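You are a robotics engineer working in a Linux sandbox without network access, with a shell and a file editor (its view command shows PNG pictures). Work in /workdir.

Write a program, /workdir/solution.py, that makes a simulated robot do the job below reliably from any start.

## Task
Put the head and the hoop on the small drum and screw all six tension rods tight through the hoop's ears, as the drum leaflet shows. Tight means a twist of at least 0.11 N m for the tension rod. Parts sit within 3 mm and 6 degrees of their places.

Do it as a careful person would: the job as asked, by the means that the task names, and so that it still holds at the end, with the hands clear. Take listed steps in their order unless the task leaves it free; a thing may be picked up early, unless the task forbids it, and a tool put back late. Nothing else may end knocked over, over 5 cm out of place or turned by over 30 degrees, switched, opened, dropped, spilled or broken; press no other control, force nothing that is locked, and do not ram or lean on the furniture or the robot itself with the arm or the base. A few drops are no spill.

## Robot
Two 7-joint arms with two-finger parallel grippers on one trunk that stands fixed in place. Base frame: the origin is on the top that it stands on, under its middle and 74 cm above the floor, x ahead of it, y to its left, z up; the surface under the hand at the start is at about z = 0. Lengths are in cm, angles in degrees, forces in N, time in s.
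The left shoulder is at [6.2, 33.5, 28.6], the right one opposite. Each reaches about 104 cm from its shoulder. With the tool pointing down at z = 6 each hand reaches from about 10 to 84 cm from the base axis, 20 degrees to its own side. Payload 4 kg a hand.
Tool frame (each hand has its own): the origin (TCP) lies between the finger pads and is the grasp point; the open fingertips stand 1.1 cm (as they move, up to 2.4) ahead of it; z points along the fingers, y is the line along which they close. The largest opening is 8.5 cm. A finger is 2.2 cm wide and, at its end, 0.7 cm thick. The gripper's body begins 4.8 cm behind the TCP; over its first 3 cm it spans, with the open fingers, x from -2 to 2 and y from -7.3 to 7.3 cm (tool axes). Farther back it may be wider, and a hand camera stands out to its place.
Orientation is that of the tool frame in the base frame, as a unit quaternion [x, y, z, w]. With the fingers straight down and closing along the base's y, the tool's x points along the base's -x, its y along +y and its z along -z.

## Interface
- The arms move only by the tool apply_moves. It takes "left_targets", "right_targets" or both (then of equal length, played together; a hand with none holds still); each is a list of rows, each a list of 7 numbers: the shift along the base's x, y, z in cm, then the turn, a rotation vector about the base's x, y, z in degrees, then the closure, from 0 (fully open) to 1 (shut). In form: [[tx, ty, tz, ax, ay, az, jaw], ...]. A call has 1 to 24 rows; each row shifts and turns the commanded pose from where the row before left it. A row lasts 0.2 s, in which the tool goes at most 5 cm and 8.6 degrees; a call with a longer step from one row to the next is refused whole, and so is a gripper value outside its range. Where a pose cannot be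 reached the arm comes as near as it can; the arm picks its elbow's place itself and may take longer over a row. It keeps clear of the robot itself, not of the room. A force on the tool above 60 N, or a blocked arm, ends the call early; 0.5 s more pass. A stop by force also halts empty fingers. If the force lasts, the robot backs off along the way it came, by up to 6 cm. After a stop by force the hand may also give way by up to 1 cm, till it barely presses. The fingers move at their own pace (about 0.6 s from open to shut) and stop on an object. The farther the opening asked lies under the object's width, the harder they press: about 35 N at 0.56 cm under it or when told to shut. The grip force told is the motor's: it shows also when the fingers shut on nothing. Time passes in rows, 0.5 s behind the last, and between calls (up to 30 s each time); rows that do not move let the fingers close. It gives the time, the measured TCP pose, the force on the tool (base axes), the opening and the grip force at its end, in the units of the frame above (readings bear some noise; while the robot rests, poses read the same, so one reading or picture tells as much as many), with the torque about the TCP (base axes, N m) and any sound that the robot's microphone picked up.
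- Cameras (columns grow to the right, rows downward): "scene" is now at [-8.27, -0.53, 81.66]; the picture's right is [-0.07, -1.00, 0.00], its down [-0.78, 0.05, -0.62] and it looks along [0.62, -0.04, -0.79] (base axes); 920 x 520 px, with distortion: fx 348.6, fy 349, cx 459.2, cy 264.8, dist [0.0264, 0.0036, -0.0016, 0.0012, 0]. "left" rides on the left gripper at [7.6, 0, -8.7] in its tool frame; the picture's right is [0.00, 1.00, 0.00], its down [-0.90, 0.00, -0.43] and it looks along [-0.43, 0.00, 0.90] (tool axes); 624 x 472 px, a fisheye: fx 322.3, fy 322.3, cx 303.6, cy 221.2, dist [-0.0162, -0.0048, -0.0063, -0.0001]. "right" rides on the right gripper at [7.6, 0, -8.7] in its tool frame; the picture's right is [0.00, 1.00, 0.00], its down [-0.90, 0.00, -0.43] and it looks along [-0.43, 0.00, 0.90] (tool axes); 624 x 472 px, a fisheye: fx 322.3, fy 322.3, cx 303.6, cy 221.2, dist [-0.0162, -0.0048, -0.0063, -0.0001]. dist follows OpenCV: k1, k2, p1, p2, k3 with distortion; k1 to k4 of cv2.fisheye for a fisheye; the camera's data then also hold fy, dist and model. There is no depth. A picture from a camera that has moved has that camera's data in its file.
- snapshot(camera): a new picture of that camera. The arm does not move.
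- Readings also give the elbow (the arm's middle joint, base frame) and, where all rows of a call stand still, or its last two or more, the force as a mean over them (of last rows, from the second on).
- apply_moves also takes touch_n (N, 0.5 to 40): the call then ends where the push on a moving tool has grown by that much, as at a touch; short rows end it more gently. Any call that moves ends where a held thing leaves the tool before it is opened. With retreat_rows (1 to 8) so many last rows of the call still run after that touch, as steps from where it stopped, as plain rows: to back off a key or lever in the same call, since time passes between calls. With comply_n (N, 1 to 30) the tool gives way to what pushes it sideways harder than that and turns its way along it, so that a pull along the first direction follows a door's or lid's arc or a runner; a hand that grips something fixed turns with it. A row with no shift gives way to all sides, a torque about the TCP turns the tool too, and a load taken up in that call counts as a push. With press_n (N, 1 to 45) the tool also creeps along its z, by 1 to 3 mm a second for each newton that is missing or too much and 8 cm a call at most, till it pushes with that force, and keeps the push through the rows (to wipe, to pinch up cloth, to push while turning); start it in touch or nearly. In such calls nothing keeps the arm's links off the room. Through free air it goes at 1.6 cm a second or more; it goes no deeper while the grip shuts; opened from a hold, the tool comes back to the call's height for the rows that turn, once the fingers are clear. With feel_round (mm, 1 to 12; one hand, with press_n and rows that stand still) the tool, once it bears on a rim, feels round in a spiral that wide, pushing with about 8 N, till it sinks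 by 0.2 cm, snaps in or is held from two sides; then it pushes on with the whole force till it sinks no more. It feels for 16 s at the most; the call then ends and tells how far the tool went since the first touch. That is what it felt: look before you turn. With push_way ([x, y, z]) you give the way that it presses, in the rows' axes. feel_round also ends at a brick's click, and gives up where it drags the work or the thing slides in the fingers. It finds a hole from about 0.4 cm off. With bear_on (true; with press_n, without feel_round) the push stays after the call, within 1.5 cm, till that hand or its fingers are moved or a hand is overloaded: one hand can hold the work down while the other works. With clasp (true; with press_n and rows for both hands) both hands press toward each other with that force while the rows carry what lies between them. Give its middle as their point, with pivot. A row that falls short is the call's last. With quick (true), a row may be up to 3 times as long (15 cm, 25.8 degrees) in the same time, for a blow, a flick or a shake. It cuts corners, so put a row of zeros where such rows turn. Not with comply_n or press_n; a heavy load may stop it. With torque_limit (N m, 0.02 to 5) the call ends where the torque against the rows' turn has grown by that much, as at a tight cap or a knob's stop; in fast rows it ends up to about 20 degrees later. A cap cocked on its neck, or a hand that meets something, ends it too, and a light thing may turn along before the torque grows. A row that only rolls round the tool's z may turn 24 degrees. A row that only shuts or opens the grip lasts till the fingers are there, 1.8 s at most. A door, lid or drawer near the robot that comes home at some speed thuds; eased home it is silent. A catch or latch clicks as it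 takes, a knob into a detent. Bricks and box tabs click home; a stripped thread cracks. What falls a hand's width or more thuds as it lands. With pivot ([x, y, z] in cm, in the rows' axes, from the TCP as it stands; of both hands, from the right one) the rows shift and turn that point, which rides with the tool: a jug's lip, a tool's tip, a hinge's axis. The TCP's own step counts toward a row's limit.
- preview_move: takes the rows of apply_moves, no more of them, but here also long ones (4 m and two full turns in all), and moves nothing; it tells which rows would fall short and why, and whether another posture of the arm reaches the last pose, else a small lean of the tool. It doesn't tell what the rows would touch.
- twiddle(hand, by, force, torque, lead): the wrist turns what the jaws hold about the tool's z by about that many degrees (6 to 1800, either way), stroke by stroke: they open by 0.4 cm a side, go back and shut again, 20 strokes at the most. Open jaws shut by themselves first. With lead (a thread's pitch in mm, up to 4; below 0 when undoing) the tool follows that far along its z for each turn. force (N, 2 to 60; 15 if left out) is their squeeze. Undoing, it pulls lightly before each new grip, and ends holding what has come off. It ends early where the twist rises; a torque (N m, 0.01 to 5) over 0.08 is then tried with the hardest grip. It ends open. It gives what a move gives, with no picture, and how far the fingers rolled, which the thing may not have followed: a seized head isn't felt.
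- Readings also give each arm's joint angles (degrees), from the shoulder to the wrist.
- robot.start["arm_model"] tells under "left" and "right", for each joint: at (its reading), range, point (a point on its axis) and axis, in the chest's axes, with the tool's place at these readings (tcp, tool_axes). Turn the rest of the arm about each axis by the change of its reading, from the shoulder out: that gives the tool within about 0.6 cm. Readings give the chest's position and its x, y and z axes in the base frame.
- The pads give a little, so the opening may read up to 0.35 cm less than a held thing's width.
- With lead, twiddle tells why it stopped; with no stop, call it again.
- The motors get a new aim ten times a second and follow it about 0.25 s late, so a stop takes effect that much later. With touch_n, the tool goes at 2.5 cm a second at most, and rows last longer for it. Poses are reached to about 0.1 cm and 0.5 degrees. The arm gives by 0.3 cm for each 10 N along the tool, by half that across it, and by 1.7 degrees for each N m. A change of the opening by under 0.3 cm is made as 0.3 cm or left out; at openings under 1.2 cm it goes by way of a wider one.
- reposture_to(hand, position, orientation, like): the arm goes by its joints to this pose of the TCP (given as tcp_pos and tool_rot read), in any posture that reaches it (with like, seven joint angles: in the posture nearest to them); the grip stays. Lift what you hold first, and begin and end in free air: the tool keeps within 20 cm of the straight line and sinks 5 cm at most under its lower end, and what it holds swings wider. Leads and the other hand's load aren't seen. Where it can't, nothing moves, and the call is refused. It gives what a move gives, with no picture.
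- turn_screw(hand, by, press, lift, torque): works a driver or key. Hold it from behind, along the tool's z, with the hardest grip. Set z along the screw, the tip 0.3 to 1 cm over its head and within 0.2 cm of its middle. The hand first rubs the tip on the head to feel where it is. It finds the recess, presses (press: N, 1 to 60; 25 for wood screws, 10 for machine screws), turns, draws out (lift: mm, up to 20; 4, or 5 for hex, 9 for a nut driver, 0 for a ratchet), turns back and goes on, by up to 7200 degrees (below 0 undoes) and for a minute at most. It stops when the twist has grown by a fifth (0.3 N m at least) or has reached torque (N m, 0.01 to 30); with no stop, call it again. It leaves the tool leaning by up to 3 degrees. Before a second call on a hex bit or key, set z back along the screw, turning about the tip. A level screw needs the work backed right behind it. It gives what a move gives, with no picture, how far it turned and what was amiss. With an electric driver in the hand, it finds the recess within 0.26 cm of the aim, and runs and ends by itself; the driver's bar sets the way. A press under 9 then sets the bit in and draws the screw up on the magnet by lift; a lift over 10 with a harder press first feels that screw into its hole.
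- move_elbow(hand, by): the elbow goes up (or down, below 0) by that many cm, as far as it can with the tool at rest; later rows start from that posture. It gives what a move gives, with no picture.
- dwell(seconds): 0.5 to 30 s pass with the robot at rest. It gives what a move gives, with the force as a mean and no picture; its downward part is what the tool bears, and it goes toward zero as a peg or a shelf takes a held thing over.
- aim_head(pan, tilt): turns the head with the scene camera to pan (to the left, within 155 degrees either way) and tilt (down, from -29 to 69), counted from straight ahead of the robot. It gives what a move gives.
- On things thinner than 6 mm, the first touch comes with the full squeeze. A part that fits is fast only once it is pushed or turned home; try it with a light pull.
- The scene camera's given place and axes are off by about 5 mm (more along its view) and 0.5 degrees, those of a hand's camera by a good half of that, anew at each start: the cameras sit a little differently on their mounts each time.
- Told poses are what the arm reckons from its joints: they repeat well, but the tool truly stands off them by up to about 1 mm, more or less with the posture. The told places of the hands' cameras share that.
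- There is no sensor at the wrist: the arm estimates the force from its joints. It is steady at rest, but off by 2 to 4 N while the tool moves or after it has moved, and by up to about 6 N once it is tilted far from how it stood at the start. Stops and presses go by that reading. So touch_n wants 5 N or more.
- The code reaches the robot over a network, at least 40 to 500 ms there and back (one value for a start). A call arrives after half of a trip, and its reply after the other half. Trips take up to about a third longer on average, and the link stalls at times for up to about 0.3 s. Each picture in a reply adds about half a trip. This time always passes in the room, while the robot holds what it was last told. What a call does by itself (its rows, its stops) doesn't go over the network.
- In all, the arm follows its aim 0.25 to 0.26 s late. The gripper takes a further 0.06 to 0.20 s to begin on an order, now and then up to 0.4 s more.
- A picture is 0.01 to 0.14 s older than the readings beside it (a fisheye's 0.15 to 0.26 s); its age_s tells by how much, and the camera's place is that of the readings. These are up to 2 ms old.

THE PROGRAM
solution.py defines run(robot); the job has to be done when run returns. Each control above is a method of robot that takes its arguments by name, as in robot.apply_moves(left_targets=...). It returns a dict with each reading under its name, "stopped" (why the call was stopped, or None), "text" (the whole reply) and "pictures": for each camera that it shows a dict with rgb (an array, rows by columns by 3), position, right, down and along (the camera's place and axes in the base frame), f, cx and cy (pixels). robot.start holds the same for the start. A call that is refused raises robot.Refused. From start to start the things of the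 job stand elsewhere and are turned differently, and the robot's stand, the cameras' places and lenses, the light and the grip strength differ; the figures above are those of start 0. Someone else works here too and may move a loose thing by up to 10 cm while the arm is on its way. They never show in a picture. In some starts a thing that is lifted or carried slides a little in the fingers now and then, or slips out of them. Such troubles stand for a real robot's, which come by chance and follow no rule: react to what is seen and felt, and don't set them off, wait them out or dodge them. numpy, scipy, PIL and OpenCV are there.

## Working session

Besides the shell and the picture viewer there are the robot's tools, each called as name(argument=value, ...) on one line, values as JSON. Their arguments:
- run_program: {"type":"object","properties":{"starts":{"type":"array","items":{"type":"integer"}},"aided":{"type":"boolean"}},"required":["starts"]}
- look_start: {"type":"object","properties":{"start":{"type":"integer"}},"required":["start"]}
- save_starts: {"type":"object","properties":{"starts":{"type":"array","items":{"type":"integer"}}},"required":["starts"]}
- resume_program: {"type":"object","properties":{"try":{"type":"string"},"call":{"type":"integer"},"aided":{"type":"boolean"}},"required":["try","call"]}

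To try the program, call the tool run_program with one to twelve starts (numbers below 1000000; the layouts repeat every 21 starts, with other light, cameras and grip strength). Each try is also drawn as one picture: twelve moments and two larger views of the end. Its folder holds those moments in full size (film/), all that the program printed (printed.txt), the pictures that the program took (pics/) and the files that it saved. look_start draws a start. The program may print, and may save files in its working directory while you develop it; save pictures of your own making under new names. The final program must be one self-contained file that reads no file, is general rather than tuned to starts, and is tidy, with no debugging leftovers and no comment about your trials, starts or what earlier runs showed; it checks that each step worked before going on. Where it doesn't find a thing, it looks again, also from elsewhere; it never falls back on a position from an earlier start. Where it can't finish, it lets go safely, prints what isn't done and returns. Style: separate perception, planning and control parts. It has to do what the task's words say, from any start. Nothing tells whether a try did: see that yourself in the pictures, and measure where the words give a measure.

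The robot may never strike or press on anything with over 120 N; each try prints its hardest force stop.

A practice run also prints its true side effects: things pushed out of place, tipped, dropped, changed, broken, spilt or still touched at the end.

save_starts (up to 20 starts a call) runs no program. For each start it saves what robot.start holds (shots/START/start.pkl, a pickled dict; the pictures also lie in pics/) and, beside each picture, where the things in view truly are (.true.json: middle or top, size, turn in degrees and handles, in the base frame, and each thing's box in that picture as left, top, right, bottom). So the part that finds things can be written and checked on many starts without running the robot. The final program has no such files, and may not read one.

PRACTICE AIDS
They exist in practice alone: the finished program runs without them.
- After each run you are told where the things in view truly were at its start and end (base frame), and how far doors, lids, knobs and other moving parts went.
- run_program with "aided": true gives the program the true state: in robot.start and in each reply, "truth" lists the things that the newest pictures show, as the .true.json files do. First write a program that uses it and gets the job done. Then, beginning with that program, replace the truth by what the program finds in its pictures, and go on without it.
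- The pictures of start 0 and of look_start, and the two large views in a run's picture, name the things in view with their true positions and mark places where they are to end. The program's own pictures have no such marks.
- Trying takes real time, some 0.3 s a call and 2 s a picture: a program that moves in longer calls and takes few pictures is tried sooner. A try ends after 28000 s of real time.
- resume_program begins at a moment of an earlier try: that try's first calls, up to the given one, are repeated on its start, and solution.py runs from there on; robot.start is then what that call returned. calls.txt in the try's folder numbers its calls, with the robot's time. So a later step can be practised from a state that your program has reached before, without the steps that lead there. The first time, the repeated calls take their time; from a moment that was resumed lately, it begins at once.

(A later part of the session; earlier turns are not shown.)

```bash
    LOOSE, NEAR, FIRM = 1.5, 0.3, -0.3
    CARRY_Z = 14.4

    def __init__(self, bench):
        super().__init__(bench)
        self.axis = self.home = self.top = None

    def run(self):
        self.pick_up()
        self.set_on_shell()
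        self.check()

    def cradle_at(self, top, slack):
        self.top = top
        return cradle(top, self.axis, slack)

    def measure(self, guess, trouble):
        """The head's top as both hands see it, and the left hand's view."""
        views = [self.hands.look(side) for side in SIDES]
        fits = [follow(view, Part(HEAD, guess), 1.0, 0.8, lean=4.0) for view in views]
        expect(all(fit.is_seen() for fit in fits) and gap(*(fit.place for fit in fits)) < 0.6, trouble)
        return np.mean([fit.place for fit in fits], axis=0), views[0]

    def pick_up(self):
        hands = self.hands
        top = self.bench.find("head", HEAD, [HEAD_STAND_Z, HEAD_SEATED_Z, FELT_Z + HEAD_HEIGHT], "right").place
        self.axis = cross_axis(self.bench.shell)
        hands.travel({side: pose.shifted(7 * UP) for side, pose in cradle(top, self.axis, self.LOOSE).items()})
        top, _ = self.measure(top, "the head is not where it was seen")
        expect(not hands.feel(self.cradle_at(top, self.LOOSE), force=10), "something is in the way beside the head")
        self.home = top
        hands.go(self.cradle_at(top, self.NEAR), step=0.6)
        hands.go(self.cradle_at(top, self.FIRM), step=0.15)
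        hands.go(self.cradle_at(top + UP, self.FIRM), step=0.3)
        hands.go(self.cradle_at(at_height(top, self.CARRY_Z), self.FIRM), step=1.0)
        self.measure(self.top, "the head has not come up with the hands")

    def set_on_shell(self):
        hands, bench = self.hands, self.bench
        beside = at_height(bench.shell.place - 8 * unit(self.axis), self.CARRY_Z)
        hands.go(self.cradle_at(beside, self.FIRM), step=1.2)
        top, view = self.measure(beside, "the head has left the hands")
        shell = follow(view, bench.shell, 1.0, turn=3.0, scene=[Part(HEAD, top)])
        expect(shell.is_seen(), "the shell is not where it was seen")
        if gap(shell.place, bench.shell.place) > 0.3:
            bench.shell = shell
        over = at_height(bench.shell.place, self.CARRY_Z)
        hands.go(self.cradle_at(over, self.FIRM), step=1.2)
        top, _ = self.measure(over, "the head has left the hands")
        seat = at_height(over, HEAD_SEATED_Z) + over - top
        hands.go(self.cradle_at(seat + 1.9 * UP, self.FIRM), step=0.8)
        self.home = seat
        hands.go(self.cradle_at(seat, self.FIRM), step=0.2)
        self.release()

    def release(self):
        self.hands.go(self.cradle_at(self.top, self.LOOSE), step=0.4)
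        self.home = None
        self.rise()

    def check(self):
        bench = self.bench
        bench.park("right")
        view = bench.look_down("left")
        head = follow(view, Part(HEAD, at_height(bench.shell.place, HEAD_SEATED_Z)), 1.0, 1.0, lean=5.0)
        expect(head.is_seen(), "the head is not on the shell")
        shell = follow(view, bench.shell, 0.5, turn=2.0, scene=[head])
        if shell.is_seen() and gap(shell.place, bench.shell.place) > 0.15:
            bench.shell = shell
        expect(abs(head.place[2] - HEAD_SEATED_Z) < 0.3 and head.lean < 2.0
               and gap(head.place, bench.shell.place) < 0.3, "the head does not sit well")
        bench.head = head.at(HEAD_SEATED_Z)

    def recover(self):
        if self.home is not None:
            self.hands.go(self.cradle_at(at_height(self.home, self.top[2]), self.FIRM), step=1.2)
            if self.hands.feel(self.cradle_at(self.home, self.FIRM), force=10):
                self.top = self.top + (self.hands.aim["left"].place[2] - self.cradle_at(self.top, 0)["left"].place[2]) * UP
            self.release()
        self.rise()


class PutHoopOn(Step):
    """One hand pinches the hoop's wall."""
    name = "putting the hoop on"
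    CARRY_Z = 16.5

    def __init__(self, bench):
        super().__init__(bench)
        self.side, self.home, self.held = "left", None, None

    def run(self):
        self.pick_up()
        self.set_on_head()
        self.check()

    def remember(self, hoop):
        """Notes the hoop's place and yaw relative to the hand."""
        aim = self.hands.aim[self.side]
        self.held = aim.attitude.inv().apply(hoop.place - aim.place), hoop.yaw - aim.yaw

    def measure(self, view):
        aim = self.hands.aim[self.side]
        guess = Part(HOOP, aim.place + aim.attitude.apply(self.held[0]), aim.yaw + self.held[1])
        hoop = follow(view, guess, 0.5, 0.9, 3.0, 4.0)
        expect(hoop.is_seen(0.4), "the hoop has slipped")
        self.remember(hoop)
        return hoop

    def pick_up(self):
        hands, shell = self.hands, self.bench.shell
        hoop = self.bench.find("hoop", HOOP, [FELT_Z + HOOP_HEIGHT, HOOP_SEATED_Z], "left")
        side = self.side = "left" if hoop.place[1] > shell.place[1] - 5 else "right"
        hands.travel({side: look_pose(hoop.place, SIGN[side] * 90, 22.0)})
        hoop = follow(hands.look(side), hoop, 1.0, 0.6, 4.0, 2.0)
        expect(hoop.is_seen(), "the hoop is not where it was seen")
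        hands.travel({side: hoop_pinch(side, hoop, shell).shifted(3.6 * UP)})
        hoop = follow(hands.look(side), hoop, 0.4, 0.2, 2.0, 1.0)
        expect(hoop.is_seen(0.4), "the hoop is not where it was seen")
        pinch = hoop_pinch(side, hoop, shell)
        expect(not hands.feel({side: pinch.shifted(3 * UP)}, {side: pinch}, force=10), "the fingers met something")
        self.home = pinch.opened(0.0)
        hands.go({side: self.home})
        expect(0.15 < hands.width(side) < 0.7, "the fingers have missed the hoop")
        self.remember(hoop)
        if hoop.place[2] < LUG_TOP_Z and gap(hoop.place, shell.place) < 21.5:
            away = unit(bearing(hoop.place - shell.place)) * (21.5 - gap(hoop.place, shell.place))
            self.home = self.home.shifted(away)
            hands.go({side: self.home.shifted(0.3 * UP)}, step=0.8)
        hands.go({side: self.home.at(self.CARRY_Z)}, step=1.5)

    def set_on_head(self):
        hands, bench, side = self.hands, self.bench, self.side
        hoop = self.measure(hands.look(side))
        for height, step in ((hoop.place[2], 2.0), (HOOP_SEATED_Z + 1.4, 1.0), (HOOP_SEATED_Z + 1.0, 0.5)):
            goal = Part(HOOP, at_height(bench.head.place, height), hoop.yaw + wrap(bench.shell.yaw - hoop.yaw, 60))
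            hands.go({side: carrying(hands.aim[side], hoop, goal)}, step=step)
            if height < HOOP_SEATED_Z + 1.2:
                break
            view = hands.look(side)
            hoop = self.measure(view)
            head = follow(view, bench.head, 0.6, scene=[hoop])
            expect(head.is_seen(), "the head is not where it was seen")
            bench.head = head
        self.home = hands.aim[side].shifted(-UP)
        hands.feel({side: self.home}, step=0.25)
        self.release()

    def release(self):
        self.hands.set_opening(self.side, 3.0)
        self.home = None
        self.rise()

    def check(self):
        bench = self.bench
        view = bench.look_down(self.side)
        hoop = follow(view, Part(HOOP, at_height(bench.head.place, HOOP_SEATED_Z), bench.shell.yaw), 0.8, 1.0, 4.0, 4.0)
        expect(hoop.is_seen(), "the hoop is not on the drum")
        head = follow(view, bench.head, 0.6, scene=[hoop])
        expect(abs(hoop.place[2] - HOOP_SEATED_Z) < 0.3 and hoop.lean < 2.0 and gap(hoop.place, head.place) < 0.3
               and abs(hoop.yaw - bench.shell.yaw) < 1.5, "the hoop does not sit well")
        bench.hoop, bench.head = hoop.at(HOOP_SEATED_Z), head

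    def recover(self):
        if self.home is not None:
            self.hands.go({self.side: self.home.at(self.hands.aim[self.side].place[2])}, step=2.0)
            self.hands.feel({self.side: self.home})
            self.release()
        self.rise()


class FitRod(Step):
    """Takes a rod from the rack, sets it through an ear into the lug and screws it tight."""

    def __init__(self, bench, number):
        super().__init__(bench)
        self.name = f"screwing in rod {number + 1}"
        self.side, self.angle = rod_order(bench.shell)[number]
        self.home = None        # the grasp at which the rod was taken
        self.grip = None        # the held rod's tip in the tool frame
        self.wing = None        # the grasp on the rod in the lug
        self.turned = 0.0
        self.free_twist = 0.0

    def run(self):
        if self.grip is None:
            self.pick_up()
        self.set_in()
        self.screw_in()
        self.hands.set_opening(self.side, ROD_OPENING)
        self.rise()

    def pick_up(self):
        hands, side = self.hands, self.side
        for view in self.bench.overviews(side):
            rods = find_racked_rods(view)
            if rods:
                break
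        expect(rods, "no rod is to be seen in the racks")
        rod = min(rods, key=lambda rod: gap(rod.place, self.bench.shell.place + [0, SIGN[side] * 12, 0]))
        hands.travel({side: look_pose(rod.place + ROD_LENGTH * UP, SIGN[side] * 180, 14.0, 15.0, 3.0)})
        rod = upright_rod(hands.look(side), rod.place, 0.6, [RACK_TOP])
        expect(rod.is_seen(), "the rod is not where it was seen")
        pinch = rod_pinch(side, rod)
        hands.go({side: pinch.shifted(3 * UP)}, step=2.0)
        expect(not hands.feel({side: pinch}, force=10), "the fingers met something")
        hands.go({side: pinch.opened(0.0)})
        if not 0.6 < hands.width(side) < 1.0:
            hands.set_opening(side, ROD_OPENING)
            raise Mishap("the fingers have missed the rod")
        self.home, self.grip = pinch.opened(0.0), ROD_GRIP * UP
        hands.go({side: self.home.shifted(4 * UP)}, step=1.0)

    def measure(self, view):
        rod = find_held_rod(view, self.grip)
        expect(self.hands.width(self.side) > 0.5 and rod.is_seen(), "the rod has slipped")
        self.grip = view.tool.inv().apply(rod.place - view.tcp)
        return rod

    def tip_at(self, point):
        aim = self.hands.aim[self.side]
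        return {self.side: replace(aim, place=point - aim.attitude.apply(self.grip))}

    def tip_height(self):
        return self.hands.place(self.side)[2] - self.grip[2]

    def set_in(self):
        hands, bench, side = self.hands, self.bench, self.side
        hands.travel({side: lug_look_pose(side, bench.shell, self.angle)})
        view = hands.look(side)
        scene = [self.measure(view), *bench.drum()]
        hoop = follow(view, bench.hoop, 0.6, turn=3.0, scene=scene)
        expect(hoop.is_seen(0.4), "the drum is not where it was seen")
        shell = follow(view, Part(SHELL, at_height(hoop.place, RIM_Z), hoop.yaw), 0.2, turn=1.5, scene=[hoop, *scene])
        ear = on_lug_circle(hoop, self.angle, EAR_Z)
        to_lug = (on_lug_circle(shell, self.angle, EAR_Z) - ear) * (shell.found("lug", "bore") > 0.3)
        hands.go(self.tip_at(ear + 3 * UP), step=2.0)
        hands.feel(self.tip_at(ear + 0.8 * UP))
        view = hands.look(side)
        scene[0] = self.measure(view)
        hoop = follow(view, hoop, 0.3, turn=1.0, scene=scene)
        expect(hoop.is_seen(0.4), "the drum is not where it was seen")
        bench.hoop, bench.shell = hoop, shell
        ear = on_lug_circle(hoop, self.angle, EAR_Z)
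        lug = at_height(ear + to_lug, LUG_MOUTH_Z)
        touched = hands.feel(self.tip_at(ear + 0.4 * UP), self.tip_at(ear - 0.6 * UP), self.tip_at(lug + 0.9 * UP),
                             self.tip_at(lug - 0.6 * UP), step=0.3)
        expect(self.tip_height() < EAR_Z - 0.8, "the rod has missed the ear")
        self.wing = replace(self.tip_at(lug)[side].at(hands.place(side)[2]), yaw=insertion_yaw(side, shell), lean=0, roll=0)
        self.grip = None
        bench.filled.add(self.angle)
        hands.go({side: self.wing})
        self.wing = self.wing.at(LUG_MOUTH_Z + ROD_GRIP)

    def turn(self, by, pace, limit=None):
        """Turns the rod on by so much at most, after a new grip if the wrist is at its end. Tells of a stop."""
        hands, side = self.hands, self.side
        if hands.aim[side].yaw < STROKE_END[side] + 0.2:
            back = replace(self.wing, yaw=hands.aim[side].yaw, opening=ROD_OPENING)
            hands.set_opening(side, ROD_OPENING)
            hands.go({side: back})
            hands.go({side: replace(back, yaw=back.yaw + 180)}, turn=12.0)
            hands.set_opening(side, 0.0)
            expect(0.6 < hands.width(side) < 1.0, "the fingers have missed the wing")
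        start = hands.aim[side]
        goal = replace(start, yaw=max(start.yaw - by, STROKE_END[side]))
        stopped = hands.move({side: goal}, turn=pace, **({"torque_limit": limit} if limit else {}))
        self.turned += start.yaw - hands.aim[side].yaw
        expect(not stopped or "torque grew" in stopped, stopped)
        if stopped:
            hands.go({side: replace(self.wing, yaw=hands.aim[side].yaw)})
        return bool(stopped)

    def tighten(self, steps):
        """Turns on in small steps while watching the twist. Tells whether the rod is tight."""
        high = 0
        for _ in range(steps):
            self.turn(0.4, 1.0)
            high = high + 1 if self.hands.twist(self.side) - self.free_twist > 0.3 else 0
            if high == 2:
                return True
        return False

    def screw_in(self):
        while self.turned < THREAD_TURN + 400:
            short = THREAD_TURN - self.turned
            if short > 25:
                stopped = self.turn(short - 24, 12.0, 0.35)
            elif short > 6:
                stopped = self.turn(short - 5, 1.5, 0.25)
            else:
                stopped = short > -5 or self.turn(30, 1.5, 0.25)
            if not stopped:
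                self.free_twist = self.hands.twist(self.side)
            elif self.tighten(25 if abs(short) <= 6 else 8):
                return
        raise Mishap("the rod does not come tight")


def attempt(step, tries=4):
    """Runs a step until it has worked. Tells whether it has."""
    troubles = (Mishap, step.hands.robot.Refused)
    for _ in range(tries):
        try:
            step.run()
            return True
        except troubles as trouble:
            print(f"Trouble while {step.name}: {trouble}")
        try:
            step.recover()
        except troubles as trouble:
            print(f"Trouble while clearing the hands: {trouble}")
    return False


def run(robot):
    bench = Bench(Hands(robot))
    for kind in (TakePosture, MeasureShell, PutHeadOn, PutHoopOn):
        if not attempt(kind(bench)):
            print("Not done:", kind.name)
            return
    for number in range(6):
        step = FitRod(bench, number)
        if not attempt(step, 1):
            print("Not done:", step.name)
            return
    bench.park(*SIDES)
E
cat > dev/wrap.py <<'E'


# ================================================================ development only
import pickle as _pk, sys as _sys, time as _time, json as _json
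_LOG = open('log.txt', 'a', buffering=1)
np.set_printoptions(precision=2, suppress=True, linewidth=250)
def log(*a): print(*a, file=_LOG)
_state = dict(n=0, truth=[], t=0)
def _where():
    f, names = _sys._getframe(2), []
    while f:
        n = f.f_code.co_name
        if 'self' in f.f_locals and isinstance(f.f_locals['self'], (Step, Bench)): names.append(n if n != 'run' else type(f.f_locals['self']).__name__)
        f = f.f_back
    return '.'.join(names[::-1])
class _Robot:
    def __init__(s, robot): s._r = robot; s.start = robot.start; s.Refused = robot.Refused; s.known = set(robot.start) | {'truth', 'pictures'}
    def __getattr__(s, name):
        def call(**k):
            try: r = getattr(s._r, name)(**k)
            except s.Refused as e: log('REFUSED', name, _where(), e); raise
            if 'time_s' in r: _state['t'] = r['time_s']
            if name == 'snapshot': _state['truth'] = r.get('truth') or []; _state['pic'] = r['pictures'][k['camera']]
            elif name != 'dwell':
                hs = [h for h in SIDES if h + '_targets' in k or k.get('hand') == h]
                o = {a: b for a, b in k.items() if not a.endswith('_targets') and a not in ('position', 'orientation', 'like', 'hand')}
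                for h in hs:
                    y, l, ro = (Rotation.from_quat(r[h + '_tool_rot']) * DOWN.inv()).as_euler('ZYX', degrees=True)
                    log('%7.1f' % r['time_s'], _where(), h, len(k.get(h + '_targets', ())), o or '', 'P', r[h + '_tcp_pos'], 'A %.1f %.1f %.1f' % (y, l, ro), 'F', r[h + '_force'], 'T', r[h + '_ft_torque'], 'w', r[h + '_gripper_width'], 'J7', r[h + '_joint angles'][6], 'E', np.round(r[h + '_elbow']).tolist())
                if r['stopped']: log('    STOP', r['stopped'])
                extra = [l for l in r['text'].split('\n') if l.strip() and l.split(':')[0] not in s.known and 'stopped' not in l]
                if extra: log('    TEXT', str(extra)[:400])
            return r
        return call
_look = Hands.look
def _look2(self, side):
    v = _look(self, side); _state['n'] += 1; v.truth = _state['truth']; v.number = _state['n']; tag = _where()
    _pk.dump(dict(picture=_state['pic'], side=side, tcp=v.tcp, mount=v.mount.copy(), opening=self.width(side), truth=v.truth, tag=tag), open('%03d_%s_%s.pkl' % (v.number, tag, side), 'wb'))
    log('%7.1f' % _state['t'], 'LOOK', v.number, tag, side, v.tcp)
    return v
Hands.look = _look2
_NAMES = {id(SHELL): 'shell', id(HEAD): 'head', id(HOOP): 'hoop', id(ROD): 'rod', id(FINGERS): 'fingers'}
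def _err(view, p):
    n = _NAMES[id(p.shape)]; ts = [t for t in getattr(view, 'truth', []) if n in t['name']]
    if not ts: return ''
    c = p.to_base(np.array([0, 0, dict(shell=-4.25, head=-0.7, hoop=-1.05, rod=3.25)[n]]))
    t = min(ts, key=lambda t: np.linalg.norm(c - t['centre']))
    return 'ERR %s yaw %.1f tilt %s' % (c - t['centre'], 0 if n == 'head' else wrap(p.yaw - t['yaw'], 180 if n == 'rod' else 60), t.get('tilt'))
def _logfit(view, p, what):
    if p is None: log('    FIT', what, None); return
    log('    FIT', what, getattr(view, 'number', 0), _NAMES[id(p.shape)], p.pose, ' '.join('%s %d/%d' % (k, v[1], v[0]) for k, v in sorted(p.match.items())), _err(view, p))
_depth = [0]
def _spy(name):
    f = globals()[name]
    def g(view, *a, **k):
        _depth[0] += 1; t = _time.process_time()
        try: r = f(view, *a, **k)
        finally: _depth[0] -= 1
        if not _depth[0]:
            for p in (r if isinstance(r, list) else [r]): _logfit(view, p, name + ' %.1fs' % (_time.process_time() - t))
        return r
    globals()[name] = g
for _n in ('follow', 'find_ring', 'upright_rod', 'find_racked_rods', 'find_held_rod', 'find_fingers'): _spy(_n)
_cal = calibrate
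def calibrate(s, f):
    r = _cal(s, f); log('    CAL', r[0].pose, 'misfit %.2f' % r[1], len(f), {v.side: v.mount for v, _ in s}, _err(s[0][0], r[0])); return r
_print = print
def print(*a, **k):
    if 'file' not in k: _print('%7.1f' % _state['t'], 'SAY', *a, file=_LOG)
    _print(*a, **k)
_run = run
def run(robot):
    _run(_Robot(robot))
E
cat > dev/build.sh <<'E'
#!/bin/sh
# usage: build.sh [extra files]   (none: the final file)
cd /workdir && cat src/p0_head.py src/p1_see.py src/p2_find.py src/p3_plan.py src/p4_control.py "$@" > solution.py && python3 -c "import ast;ast.parse(open('solution.py').read())" && wc -l solution.py
E
chmod +x dev/build.sh
cp dev/lab.py src/old/lab_old.py; mkdir -p dev/old; mv dev/t*.py dev/dims.py dev/old/
cat > dev/lab.py <<'E'
import pickle,glob,os,sys,json,time,re
for _f in ('p0_head','p1_see','p2_find','p3_plan'): exec(open('/workdir/src/%s.py'%_f).read())
np.set_printoptions(precision=2,suppress=True,linewidth=200)
OPENS=dict(headup=5,headat=5,headlift=5,headover=5,headon=5,headoff=5,hoopup=3,rodlook=3,rodup=3,hooplift=.36,hoopover=.36,hoopnear=.36,hoopon=.36,rodgrip=.8,rodlift=.8,drumlook=.8,earlook=.8,rodin=.8,stroke=3.8,rodout=3.8)
def load(f,mounts=None):
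    d=pickle.load(open(f,'rb'))
    if 'picture' in d:
        v=View(d['picture'],d['side'],d['tcp'],d['mount'] if mounts is None else mounts[d['side']],d['opening']); v.raw=d['picture']['rgb']
    else:
        ax=np.array([d['right'],d['down'],d['along']]); tool=Rotation.from_matrix(ax.T@CAMERA_AXES)
        v=View(d,d['cam'],np.array(d['position'])-tool.apply(CAMERA_PLACE),np.zeros(6) if mounts is None else mounts[d['cam']],OPENS.get(f.split('_')[-2],8.5)); v.raw=d['rgb']
    v.truth=d['truth']; v.name=f; return v
def files(run,pat): return sorted(glob.glob(f'{run}/*_{pat}.pkl'))
def num(run,n): return glob.glob('%s/%03d_*.pkl'%(run,n))[0]
def tparts(v):
    out={'rods':[]}
    for t in v.truth:
        c=np.array(t['centre'],float); n=t['name']
        if 'shell' in n: out['shell']=Part(SHELL,[c[0],c[1],9.5],wrap(t['yaw'],60))
        elif 'head' in n: out['head']=Part(HEAD,c+[0,0,0.7])
        elif 'hoop' in n: out['hoop']=Part(HOOP,c+[0,0,1.0],wrap(t['yaw'],60))
        elif 'rod' in n: out['rods'].append(Part(ROD,c-[0,0,3.3],t['yaw']))
    return out
def draw(v,parts=(),box=None,sc=2):
    x0,y0,x1,y1=box or (0,0,624,472)
    im=cv2.resize(np.ascontiguousarray(v.raw[y0:y1,x0:x1,::-1]),None,fx=sc,fy=sc,interpolation=cv2.INTER_CUBIC)
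    for p in parts:
        P,T,tags=p.edges(v,[q for q in parts if q is not p])
        if not len(P): continue
        px,n=v.trace(p.to_base(P),T@p.axes().T); off,c=v.edge_offsets(px,n,1.0)
        for u,o,k in zip(px,off,c):
            q=((u-[x0,y0]+0.5)*sc-0.5); cv2.circle(im,(int(round(q[0]*4)),int(round(q[1]*4))),4,(0,200,0) if abs(o)<0.9 and k>8 else (0,0,255),-1,cv2.LINE_AA,2)
    cv2.putText(im,v.name.split('start')[-1][:-4],(3,12),0,0.45,(0,255,255),1)
    return im
def sheet(ims,cols,f='/workdir/dev/v.png'):
    ims=list(ims)
    while len(ims)%cols: ims.append(np.zeros_like(ims[0]))
    cv2.imwrite(f,np.vstack([np.hstack(ims[i:i+cols]) for i in range(0,len(ims),cols)]))
RUNS=sorted(glob.glob('/workdir/runs/014_*'))
def allmounts(): return pickle.load(open('/workdir/dev/mounts.pkl','rb'))
def ms(p): return ' '.join('%s %d/%d'%(k,v[1],v[0]) for k,v in sorted(p.match.items()))
E
cat > dev/t1.py <<'E'
exec(open('/workdir/dev/lab.py').read())
M=allmounts()
for run in RUNS[:4]+[RUNS[-1]]:
    print(run); m={h:np.zeros(6) for h in SIDES}; t=time.time()
    v=load(files(run,'park_left')[0],m); sh=find_ring(v,SHELL,[RIM_Z]); T=tparts(v); print(' shell',sh.place-T['shell'].place,ms(sh),time.time()-t); sh=sh.at(RIM_Z)
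    S=[];F=[]
    for f in files(run,'cal_*'):
        v=load(f,m); S.append((v,follow(v,sh,1.4,1.2,3,.5))); F.append((v,find_fingers(v)))
    print(' ',[round(s.found(),2) for v,s in S],[round(s.found(),2) for v,s in F])
    sh,mis=calibrate(S,F); print(' ',sh.pose-T['shell'].pose,mis,[m[h]-M[run][h] for h in SIDES],time.time()-t)
    for tag in ('headup','headlift','headover'):
        for f in files(run,tag+'_[lr]*'):
            v=load(f,m); g=tparts(v)['head']; p=follow(v,Part(HEAD,g.place+[.4,-.3,.3]),1,.8,lean=4); print('  ',tag,p.pose-g.pose,ms(p))
    v=load(files(run,'headcheck_*')[0],m); g=tparts(v)['head']; p=follow(v,Part(HEAD,g.place+[.2,-.2,.2]),1,1,lean=5); s=follow(v,sh,.5,turn=2,scene=[p]); print('  check',p.pose-g.pose,ms(p),s.pose-sh.pose,ms(s))
    for tag in ('hooplook','hoopup','hooplift','hoopover','hoopnear','hoopcheck'):
        for f in files(run,tag+'_*'):
            v=load(f,m); g=tparts(v)['hoop']; p=follow(v,Part(HOOP,g.place+[.2,-.2,.2],g.yaw+1),.5,.9,3,4); print('  ',tag,p.pose-g.pose,ms(p))
    print(time.time()-t)
E
python3 dev/t1.py
```

```text
/workdir/runs/014_start10
 shell [-0.32  0.48 -0.32] bore 67/82 lug 65/88 rim 233/233 tube 55/88 0.37352633476257324
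  [0.93, 0.95, 0.94, 0.92, 0.95, 0.93] [0.99, 0.95, 0.99, 0.9, 0.99, 0.96]
  [ 0.02 -0.01  0.    0.11  0.    0.  ] 1.6697447552656701 [array([ 0.06, -0.01,  0.01,  0.06,  0.26, -0.09]), array([ 0.09, -0.05,  0.04,  0.18,  0.27, -0.31])] 6.8300769329071045
   headup [-0.01  0.06 -0.02  0.   -0.11 -0.2 ] ring 100/102 spot 39/39
   headup [ 0.08  0.1  -0.01  0.    0.11 -0.01] ring 98/98 spot 39/39
   headlift [-0.03  0.03  0.11  0.   -0.68 -0.35] ring 61/62 spot 33/33
   headlift [ 0.14  0.11  0.12  0.   -0.13 -0.17] ring 59/59 spot 29/29
   headover [-0.07 -0.01  0.07  0.   -0.09 -0.46] ring 60/62 spot 33/33
   headover [ 0.05  0.02  0.05  0.    0.61 -0.28] ring 57/59 spot 29/29
  check [-0.09 -0.16  0.04  0.   -0.07 -0.31] ring 133/133 spot 39/39 [-0.05 -0.15  0.   -0.27  0.    0.  ] bore 92/93 lug 80/81 tube 60/68
   hooplook [-0.14  0.13  0.06 -0.   -0.03 -0.38] ear 64/64 eye 88/88 flange 32/32 top 228/259
   hoopup [ 0.   -0.06  0.13  0.08 -0.01 -0.64] ear 39/39 eye 54/54 flange 41/41 top 174/194
   hooplift [-0.09  0.03 -0.    0.06 -0.42 -0.56] ear 22/23 eye 23/37 flange 29/30 top 106/133
   hoopover [-0.06  0.    0.2   0.19  0.31  0.69] ear 22/25 eye 31/36 flange 26/29 top 100/135
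   hoopnear [-0.05 -0.05  0.12  0.28 -0.16 -0.11] ear 26/26 eye 24/36 flange 24/30 top 107/133
   hoopcheck [ 0.02 -0.08 -0.04  0.13  0.29 -0.2 ] ear 62/62 eye 81/81 flange 18/18 top 249/259
10.53334903717041
/workdir/runs/014_start11
 shell [-0.15  0.31 -0.02] bore 69/80 lug 63/88 rim 233/233 tube 62/88 0.3042764663696289
  [0.91, 0.94, 0.95, 0.92, 0.92, 0.9] [0.98, 0.99, 0.97, 0.93, 0.96, 0.92]
  [0.01 0.03 0.   0.1  0.   0.  ] 2.2813405833063087 [array([-0.02, -0.01,  0.01,  0.05, -0.11, -0.01]), array([ 0.04,  0.  ,  0.01, -0.  ,  0.18,  0.02])] 6.641136407852173
   headup [-0.04  0.22 -0.16  0.    0.1   0.46] ring 100/102 spot 39/39
   headup [-0.03 -0.09  0.01  0.   -0.03  0.23] ring 101/101 spot 39/39
   headlift [ 0.01  0.16 -0.12  0.   -0.48  0.49] ring 63/64 spot 31/31
   headlift [ 0.01 -0.1  -0.02  0.   -0.33  0.29] ring 66/66 spot 33/33
   headover [-0.04  0.16 -0.05  0.   -0.19  0.57] ring 65/65 spot 31/31
   headover [ 0.04 -0.14  0.04  0.    0.2   0.32] ring 64/65 spot 31/31
  check [-0.08  0.17 -0.2   0.    0.65  0.53] ring 133/133 spot 39/39 [-0.12  0.17  0.   -0.07  0.    0.  ] bore 85/103 lug 67/90 rim 68/68 tube 53/71
   hooplook [-0.19  0.19 -0.05  0.22  0.15  0.4 ] ear 64/64 eye 88/88 flange 29/29 top 237/259
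   hoopup [-0.08  0.2  -0.08  0.13  0.15  0.29] ear 40/40 eye 54/54 flange 40/40 top 178/196
   hooplift [ 0.    0.13 -0.08  0.29  0.29  1.82] ear 21/25 eye 24/36 flange 28/29 top 117/143
   hoopover [ 0.05  0.2  -0.15 -0.08 -0.34  0.92] ear 20/26 eye 25/37 flange 27/29 top 110/143
   hoopnear [ 0.06  0.24 -0.11  0.13  0.13  1.1 ] ear 18/25 eye 22/37 flange 28/30 top 119/143
   hoopcheck [-0.02  0.19 -0.11 -0.05  0.14  0.28] ear 62/62 eye 83/83 flange 18/18 top 245/259
10.318486452102661
/workdir/runs/014_start12
 shell [0.53 0.24 0.56] bore 70/80 lug 53/86 rim 233/233 tube 49/89 0.31894659996032715
  [0.9, 0.92, 0.94, 0.92, 0.96, 0.94] [0.93, 1.0, 0.97, 0.94, 1.0, 0.96]
  [ 0.07 -0.02  0.    0.27  0.    0.  ] 1.9860843646748148 [array([-0.02, -0.04,  0.01,  0.21, -0.08,  0.05]), array([-0.02,  0.  ,  0.01,  0.01, -0.09,  0.05])] 6.788827180862427
   headup [ 0.18 -0.06 -0.06  0.    0.5   0.13] ring 86/98 spot 39/39
   headup [-0.05  0.01  0.05  0.   -0.02 -0.34] ring 98/98 spot 39/39
   headlift [ 0.19 -0.02  0.04  0.   -0.55  0.02] ring 55/57 spot 27/27
   headlift [-0.09 -0.01  0.12  0.   -0.16 -0.46] ring 58/60 spot 29/29
   headover [ 0.16 -0.05 -0.03  0.    0.08 -0.03] ring 54/57 spot 27/27
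   headover [-0.15 -0.01  0.04  0.    0.43 -0.66] ring 60/60 spot 29/29
  check [ 0.19 -0.07  0.02  0.    0.2  -0.03] ring 133/133 spot 39/39 [ 0.11 -0.04  0.   -0.05  0.    0.  ] bore 94/94 lug 76/80 tube 60/67
   hooplook [ 0.1   0.07 -0.03  0.36  0.21  0.15] ear 64/64 eye 87/87 flange 24/24 top 244/259
   hooplook [ 0.15 -0.05 -0.01  0.08  0.05  0.06] ear 60/60 eye 87/87 flange 23/23 top 241/259
   hoopup [ 0.17 -0.03 -0.08  0.05  0.22 -0.5 ] ear 25/25 eye 26/26 flange 7/7 top 161/170
   hoopup [ 0.18 -0.05 -0.03  0.11  0.18  0.03] ear 39/39 eye 54/54 flange 39/40 top 171/196
   hooplift [ 0.21  0.07 -0.24  0.02 -1.43  1.01] ear 17/22 eye 27/36 flange 28/29 top 72/126
   hoopover [ 0.22 -0.   -0.04  0.06  0.21  1.  ] ear 16/22 eye 29/38 flange 28/29 top 65/122
   hoopnear [ 0.21  0.01 -0.06  0.08  0.35  1.07] ear 18/22 eye 33/38 flange 26/29 top 95/124
   hoopcheck [ 0.13 -0.05 -0.01  0.2   0.06  0.12] ear 62/62 eye 79/79 flange 12/12 top 248/259
10.797107458114624
/workdir/runs/014_start13
 shell [-0.11  0.24 -0.27] bore 64/80 lug 68/88 rim 233/233 tube 59/88 0.28182101249694824
  [0.92, 0.93, 0.95, 0.91, 0.94, 0.92] [0.94, 0.99, 0.98, 0.92, 0.97, 0.94]
  [0.06 0.09 0.   0.01 0.   0.  ] 2.0921022972456136 [array([ 0.02, -0.01,  0.  ,  0.06,  0.07, -0.05]), array([ 0.06, -0.02,  0.01,  0.12,  0.26, -0.07])] 6.556050539016724
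   headup [ 0.02  0.14  0.06  0.   -0.05 -0.05] ring 97/100 spot 39/39
   headup [ 0.22 -0.08  0.11  0.   -0.14 -0.11] ring 98/98 spot 39/39
   headlift [-0.06  0.09 -0.01  0.   -0.68 -0.03] ring 63/63 spot 31/31
   headlift [ 0.22 -0.1   0.17  0.   -0.24 -0.06] ring 55/55 spot 27/27
   headover [-0.05  0.06  0.04  0.   -0.06  0.02] ring 65/65 spot 31/31
   headover [ 0.23 -0.08  0.14  0.    0.65 -0.11] ring 54/55 spot 27/27
  check [ 0.01 -0.    0.04  0.   -0.03 -0.09] ring 132/133 spot 39/39 [-0.09 -0.05  0.   -0.01  0.    0.  ] bore 97/97 lug 80/83 tube 57/66
   hooplook [-0.09  0.11 -0.01  0.12  0.1   0.05] ear 64/64 eye 89/89 flange 28/28 top 238/259
   hoopup [-0.07  0.09  0.03  0.04  0.1  -0.17] ear 40/40 eye 54/54 flange 40/40 top 171/192
   hooplift [ 0.01  0.08  0.01  0.35 -0.21  0.72] ear 25/26 eye 26/37 flange 26/29 top 111/142
   hoopover [-0.04  0.09 -0.03  0.16 -0.67  0.61] ear 21/26 eye 20/37 flange 27/29 top 103/142
   hoopnear [-0.04  0.07 -0.01  0.29 -0.47  0.7 ] ear 22/26 eye 26/37 flange 29/30 top 111/142
   hoopcheck [ 0.03  0.1   0.01  0.45  0.19 -0.36] ear 62/62 eye 84/84 flange 18/18 top 248/259
9.97193455696106
/workdir/runs/014_start9
 shell [ 0.06  0.3  -0.36] bore 76/81 lug 71/88 rim 233/233 tube 66/89 0.2889988422393799
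  [0.93, 0.93, 0.95, 0.92, 0.94, 0.94] [0.96, 0.99, 0.99, 0.99, 0.97, 0.97]
  [ 0.02  0.02  0.   -0.09  0.    0.  ] 1.6551354401366412 [array([-0.02, -0.02,  0.01,  0.15, -0.08,  0.  ]), array([ 0.04, -0.02,  0.01,  0.11,  0.19, -0.03])] 6.327472686767578
   headup [-0.    0.15  0.03  0.    0.15  0.04] ring 98/98 spot 39/39
   headup [-0.    0.02  0.07  0.    0.2  -0.01] ring 94/94 spot 39/39
   headlift [-0.05  0.14  0.02  0.   -0.45  0.1 ] ring 63/64 spot 29/29
   headlift [-0.01  0.    0.15  0.    0.49  0.12] ring 52/53 spot 25/25
   headover [-0.05  0.1  -0.07  0.    0.1   0.2 ] ring 65/65 spot 29/29
   headover [-0.02 -0.07  0.08  0.    0.97  0.11] ring 53/53 spot 25/25
  check [-0.08  0.07  0.02  0.    0.22 -0.04] ring 133/133 spot 39/39 [-0.12  0.02  0.   -0.1   0.    0.  ] bore 94/94 lug 78/83 tube 57/67
   hooplook [ 0.03  0.12  0.01 -0.    0.27  0.02] ear 64/64 eye 89/89 flange 24/24 top 245/259
   hooplook [-0.04  0.1  -0.08 -0.24 -0.04  0.22] ear 55/55 eye 84/84 top 188/195
   hoopup [ 0.91  0.76 -0.54  1.18  3.71 -0.18] ear 5/39 eye 20/54 flange 5/36 top 43/191
   hoopup [-0.04  0.12  0.02 -0.3   0.37 -0.13] ear 39/39 eye 53/54 flange 40/40 top 170/192
   hooplift [ 0.    0.04  0.01 -0.18  0.47  0.79] ear 21/25 eye 23/36 flange 26/29 top 121/142
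   hoopover [-0.06  0.11 -0.09 -0.19  0.1   0.43] ear 23/26 eye 25/37 flange 20/29 top 98/142
   hoopnear [-0.03  0.11 -0.04 -0.28 -0.11  0.3 ] ear 22/26 eye 23/36 flange 27/29 top 99/142
   hoopcheck [-0.02  0.08 -0.01 -0.23  0.15  0.1 ] ear 62/62 eye 84/84 flange 14/14 top 243/259
10.021357774734497
```

```bash
cd /workdir && sed -i 's/shell = follow(view, bench.shell, 0.5, turn=2.0, scene=\[head\])/shell = follow(view, bench.shell, 0.5, turn=2.0, scene=[head.at(HEAD_SEATED_Z)])/' src/p4_control.py && dev/build.sh dev/wrap.py && python3 -m pyflakes solution.py 2>/dev/null | head
```

```text
1291 solution.py
```

run_program(starts=[0,4,9,11], aided=true)

```text
start 0: the program crashed; ended at 17 s after 2 calls; force stops 0; side effects: none; picture: runs/015_start0/film.png
truly, at the start (base frame, cm): drum head middle [47.0, -27.0, 4.5], turned 90.0 degrees; drum hoop middle [47.0, 24.0, 2.1], turned 90.0 degrees; tension rod middle [63.8, -16.5, 4.7], turned -180.0 degrees; tension rod middle [63.8, -23.0, 4.7], turned -180.0 degrees; tension rod middle [63.8, -29.5, 4.7], turned -180.0 degrees; tension rod middle [63.8, 13.5, 4.7], turned -180.0 degrees; tension rod middle [63.8, 20.0, 4.7], turned -180.0 degrees; tension rod middle [63.8, 26.5, 4.7], turned -180.0 degrees; drum leaflet middle [19.0, -2.2, 13.3], turned 84.0 degrees; small drum shell middle [50.0, -1.5, 5.3], turned 90.0 degrees; small drum tray middle [52.0, -1.5, 2.5], turned 90.0 degrees; reel deck zero button middle [59.2, -67.5, 15.4], slid to -0.0 (shut 0.0, open 0.2)
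truly, at the end (base frame, cm): drum head middle [47.0, -27.0, 4.5], turned 90.0 degrees; drum hoop middle [47.0, 24.0, 2.1], turned 90.0 degrees; tension rod middle [63.8, -16.5, 4.7], turned -180.0 degrees; tension rod middle [63.8, -23.0, 4.7], turned -180.0 degrees; tension rod middle [63.8, -29.5, 4.7], turned -180.0 degrees; tension rod middle [63.8, 13.5, 4.7], turned -180.0 degrees; tension rod middle [63.8, 20.0, 4.7], turned -180.0 degrees; tension rod middle [63.8, 26.5, 4.7], turned -180.0 degrees; small drum shell middle [50.0, -1.5, 5.3], turned 90.0 degrees; small drum tray middle [52.0, -1.5, 2.5], turned 90.0 degrees; drum leaflet middle [19.0, -2.2, 13.3], turned 84.0 degrees
truly, parts that move: reel deck zero button slides from 0 (shut) to 2 (open) mm: -0 at the start, -0 to -0 on the way, -0 at the end
Traceback (most recent call last):
  File "solution.py", line 1291, in run
    _run(_Robot(robot))
    ~~~~^^^^^^^^^^^^^^^
  File "solution.py", line 1210, in run
    if not attempt(kind(bench)):
           ~~~~~~~^^^^^^^^^^^^^
  File "solution.py", line 1196, in attempt
    step.run()
    ~~~~~~~~^^
  File "solution.py", line 874, in run
    bench.shell = bench.find("shell", SHELL, [RIM_Z], "left").at(RIM_Z)
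                  ~~~~~~~~~~^^^^^^^^^^^^^^^^^^^^^^^^^^^^^^^^^
  File "solution.py", line 814, in find
    for view in self.overviews(side):
                ~~~~~~~~~~~~~~^^^^^^
  File "solution.py", line 807, in overviews
    places = {side: [park_pose(side, self.shell)] * bool(self.shell) + survey_poses(side) for side in sides}
                     ~~~~~~~~~^^^^^^^^^^^^^^^^^^
  File "solution.py", line 631, in park_pose
    return Pose(at_height(drum.place, 29.0) + [3, SIGN[side] * 24, 0], SIGN[side] * 180)
                          ^^^^^^^^^^
AttributeError: 'NoneType' object has no attribute 'place'

start 4: the program crashed; ended at 17 s after 2 calls; force stops 0; side effects: none; picture: runs/015_start4/film.png
truly, at the start (base frame, cm): drum head middle [42.0, -32.0, 4.5], turned 90.0 degrees; drum hoop middle [42.0, 19.0, 2.1], turned 90.0 degrees; tension rod middle [58.8, -21.5, 4.7], turned -180.0 degrees; tension rod middle [58.8, -28.0, 4.7], turned -180.0 degrees; tension rod middle [58.8, -34.5, 4.7], turned -180.0 degrees; tension rod middle [58.8, 8.5, 4.7], turned -180.0 degrees; tension rod middle [58.8, 15.0, 4.7], turned -180.0 degrees; tension rod middle [58.8, 21.5, 4.7], turned -180.0 degrees; drum leaflet middle [18.4, -3.0, 13.3], turned 92.0 degrees; small drum shell middle [45.0, -6.5, 5.3], turned 90.0 degrees; small drum tray middle [47.0, -6.5, 2.5], turned 90.0 degrees
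truly, at the end (base frame, cm): drum head middle [42.0, -32.0, 4.5], turned 90.0 degrees; drum hoop middle [42.0, 19.0, 2.1], turned 90.0 degrees; tension rod middle [58.8, -21.5, 4.7], turned -180.0 degrees; tension rod middle [58.8, -28.0, 4.7], turned -180.0 degrees; tension rod middle [58.8, -34.5, 4.7], turned -180.0 degrees; tension rod middle [58.8, 8.5, 4.7], turned -180.0 degrees; tension rod middle [58.8, 15.0, 4.7], turned -180.0 degrees; tension rod middle [58.8, 21.5, 4.7], turned -180.0 degrees; small drum shell middle [45.0, -6.5, 5.3], turned 90.0 degrees; small drum tray middle [47.0, -6.5, 2.5], turned 90.0 degrees; drum leaflet middle [18.4, -3.0, 13.3], turned 92.0 degrees
Traceback (most recent call last):
  File "solution.py", line 1291, in run
    _run(_Robot(robot))
    ~~~~^^^^^^^^^^^^^^^
  File "solution.py", line 1210, in run
    if not attempt(kind(bench)):
           ~~~~~~~^^^^^^^^^^^^^
  File "solution.py", line 1196, in attempt
    step.run()
    ~~~~~~~~^^
  File "solution.py", line 874, in run
    bench.shell = bench.find("shell", SHELL, [RIM_Z], "left").at(RIM_Z)
                  ~~~~~~~~~~^^^^^^^^^^^^^^^^^^^^^^^^^^^^^^^^^
  File "solution.py", line 814, in find
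    for view in self.overviews(side):
                ~~~~~~~~~~~~~~^^^^^^
  File "solution.py", line 807, in overviews
    places = {side: [park_pose(side, self.shell)] * bool(self.shell) + survey_poses(side) for side in sides}
                     ~~~~~~~~~^^^^^^^^^^^^^^^^^^
  File "solution.py", line 631, in park_pose
    return Pose(at_height(drum.place, 29.0) + [3, SIGN[side] * 24, 0], SIGN[side] * 180)
                          ^^^^^^^^^^
AttributeError: 'NoneType' object has no attribute 'place'

start 9: the program crashed; ended at 16 s after 2 calls; force stops 0; side effects: none; picture: runs/015_start9/film.png
truly, at the start (base frame, cm): drum head middle [47.0, -27.0, 4.5], turned 90.0 degrees; drum hoop middle [47.0, 24.0, 2.1], turned 90.0 degrees; tension rod middle [63.8, -16.5, 4.7], turned -180.0 degrees; tension rod middle [63.8, -23.0, 4.7], turned -180.0 degrees; tension rod middle [63.8, -29.5, 4.7], turned -180.0 degrees; tension rod middle [63.8, 13.5, 4.7], turned -180.0 degrees; tension rod middle [63.8, 20.0, 4.7], turned -180.0 degrees; tension rod middle [63.8, 26.5, 4.7], turned -180.0 degrees; small drum shell middle [50.0, -1.5, 5.3], turned 90.0 degrees; small drum tray middle [52.0, -1.5, 2.5], turned 90.0 degrees; drum leaflet middle [20.7, -2.3, 13.3], turned 94.0 degrees
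truly, at the end (base frame, cm): drum head middle [47.0, -27.0, 4.5], turned 90.0 degrees; drum hoop middle [47.0, 24.0, 2.1], turned 90.0 degrees; tension rod middle [63.8, -16.5, 4.7], turned -180.0 degrees; tension rod middle [63.8, -23.0, 4.7], turned -180.0 degrees; tension rod middle [63.8, -29.5, 4.7], turned -180.0 degrees; tension rod middle [63.8, 13.5, 4.7], turned -180.0 degrees; tension rod middle [63.8, 20.0, 4.7], turned -180.0 degrees; tension rod middle [63.8, 26.5, 4.7], turned -180.0 degrees; small drum shell middle [50.0, -1.5, 5.3], turned 90.0 degrees; small drum tray middle [52.0, -1.5, 2.5], turned 90.0 degrees; drum leaflet middle [20.7, -2.3, 13.3], turned 94.0 degrees
Traceback (most recent call last):
  File "solution.py", line 1291, in run
    _run(_Robot(robot))
    ~~~~^^^^^^^^^^^^^^^
  File "solution.py", line 1210, in run
    if not attempt(kind(bench)):
           ~~~~~~~^^^^^^^^^^^^^
  File "solution.py", line 1196, in attempt
    step.run()
    ~~~~~~~~^^
  File "solution.py", line 874, in run
    bench.shell = bench.find("shell", SHELL, [RIM_Z], "left").at(RIM_Z)
                  ~~~~~~~~~~^^^^^^^^^^^^^^^^^^^^^^^^^^^^^^^^^
  File "solution.py", line 814, in find
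    for view in self.overviews(side):
                ~~~~~~~~~~~~~~^^^^^^
  File "solution.py", line 807, in overviews
    places = {side: [park_pose(side, self.shell)] * bool(self.shell) + survey_poses(side) for side in sides}
                     ~~~~~~~~~^^^^^^^^^^^^^^^^^^
  File "solution.py", line 631, in park_pose
    return Pose(at_height(drum.place, 29.0) + [3, SIGN[side] * 24, 0], SIGN[side] * 180)
                          ^^^^^^^^^^
AttributeError: 'NoneType' object has no attribute 'place'

start 11: the program crashed; ended at 17 s after 2 calls; force stops 0; side effects: none; picture: runs/015_start11/film.png
truly, at the start (base frame, cm): drum head middle [47.0, -27.0, 4.5], turned 90.0 degrees; drum hoop middle [47.0, 24.0, 2.1], turned 90.0 degrees; tension rod middle [63.8, -16.5, 4.7], turned -180.0 degrees; tension rod middle [63.8, -23.0, 4.7], turned -180.0 degrees; tension rod middle [63.8, -29.5, 4.7], turned -180.0 degrees; tension rod middle [63.8, 13.5, 4.7], turned -180.0 degrees; tension rod middle [63.8, 20.0, 4.7], turned -180.0 degrees; tension rod middle [63.8, 26.5, 4.7], turned -180.0 degrees; small drum shell middle [50.0, -1.5, 5.3], turned 90.0 degrees; small drum tray middle [52.0, -1.5, 2.5], turned 90.0 degrees; drum leaflet middle [21.1, -5.2, 13.3], turned 92.0 degrees; reel deck zero button middle [59.2, -67.5, 15.4], slid to -0.0 (shut 0.0, open 0.2); reel deck stop button middle [63.4, -67.5, 15.4], slid to -0.0 (shut 0.0, open 0.2)
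truly, at the end (base frame, cm): drum head middle [47.0, -27.0, 4.5], turned 90.0 degrees; drum hoop middle [47.0, 24.0, 2.1], turned 90.0 degrees; tension rod middle [63.8, -16.5, 4.7], turned -180.0 degrees; tension rod middle [63.8, -23.0, 4.7], turned -180.0 degrees; tension rod middle [63.8, -29.5, 4.7], turned -180.0 degrees; tension rod middle [63.8, 13.5, 4.7], turned -180.0 degrees; tension rod middle [63.8, 20.0, 4.7], turned -180.0 degrees; tension rod middle [63.8, 26.5, 4.7], turned -180.0 degrees; small drum shell middle [50.0, -1.5, 5.3], turned 90.0 degrees; small drum tray middle [52.0, -1.5, 2.5], turned 90.0 degrees; drum leaflet middle [21.1, -5.2, 13.3], turned 92.0 degrees
truly, parts that move: reel deck zero button slides from 0 (shut) to 2 (open) mm: -0 at the start, -0 to -0 on the way, -0 at the end; reel deck stop button slides from 0 (shut) to 2 (open) mm: -0 at the start, -0 to -0 on the way, -0 at the end
Traceback (most recent call last):
  File "solution.py", line 1291, in run
    _run(_Robot(robot))
    ~~~~^^^^^^^^^^^^^^^
  File "solution.py", line 1210, in run
    if not attempt(kind(bench)):
           ~~~~~~~^^^^^^^^^^^^^
  File "solution.py", line 1196, in attempt
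    step.run()
    ~~~~~~~~^^
  File "solution.py", line 874, in run
    bench.shell = bench.find("shell", SHELL, [RIM_Z], "left").at(RIM_Z)
                  ~~~~~~~~~~^^^^^^^^^^^^^^^^^^^^^^^^^^^^^^^^^
  File "solution.py", line 814, in find
    for view in self.overviews(side):
                ~~~~~~~~~~~~~~^^^^^^
  File "solution.py", line 807, in overviews
    places = {side: [park_pose(side, self.shell)] * bool(self.shell) + survey_poses(side) for side in sides}
                     ~~~~~~~~~^^^^^^^^^^^^^^^^^^
  File "solution.py", line 631, in park_pose
    return Pose(at_height(drum.place, 29.0) + [3, SIGN[side] * 24, 0], SIGN[side] * 180)
                          ^^^^^^^^^^
AttributeError: 'NoneType' object has no attribute 'place'
```

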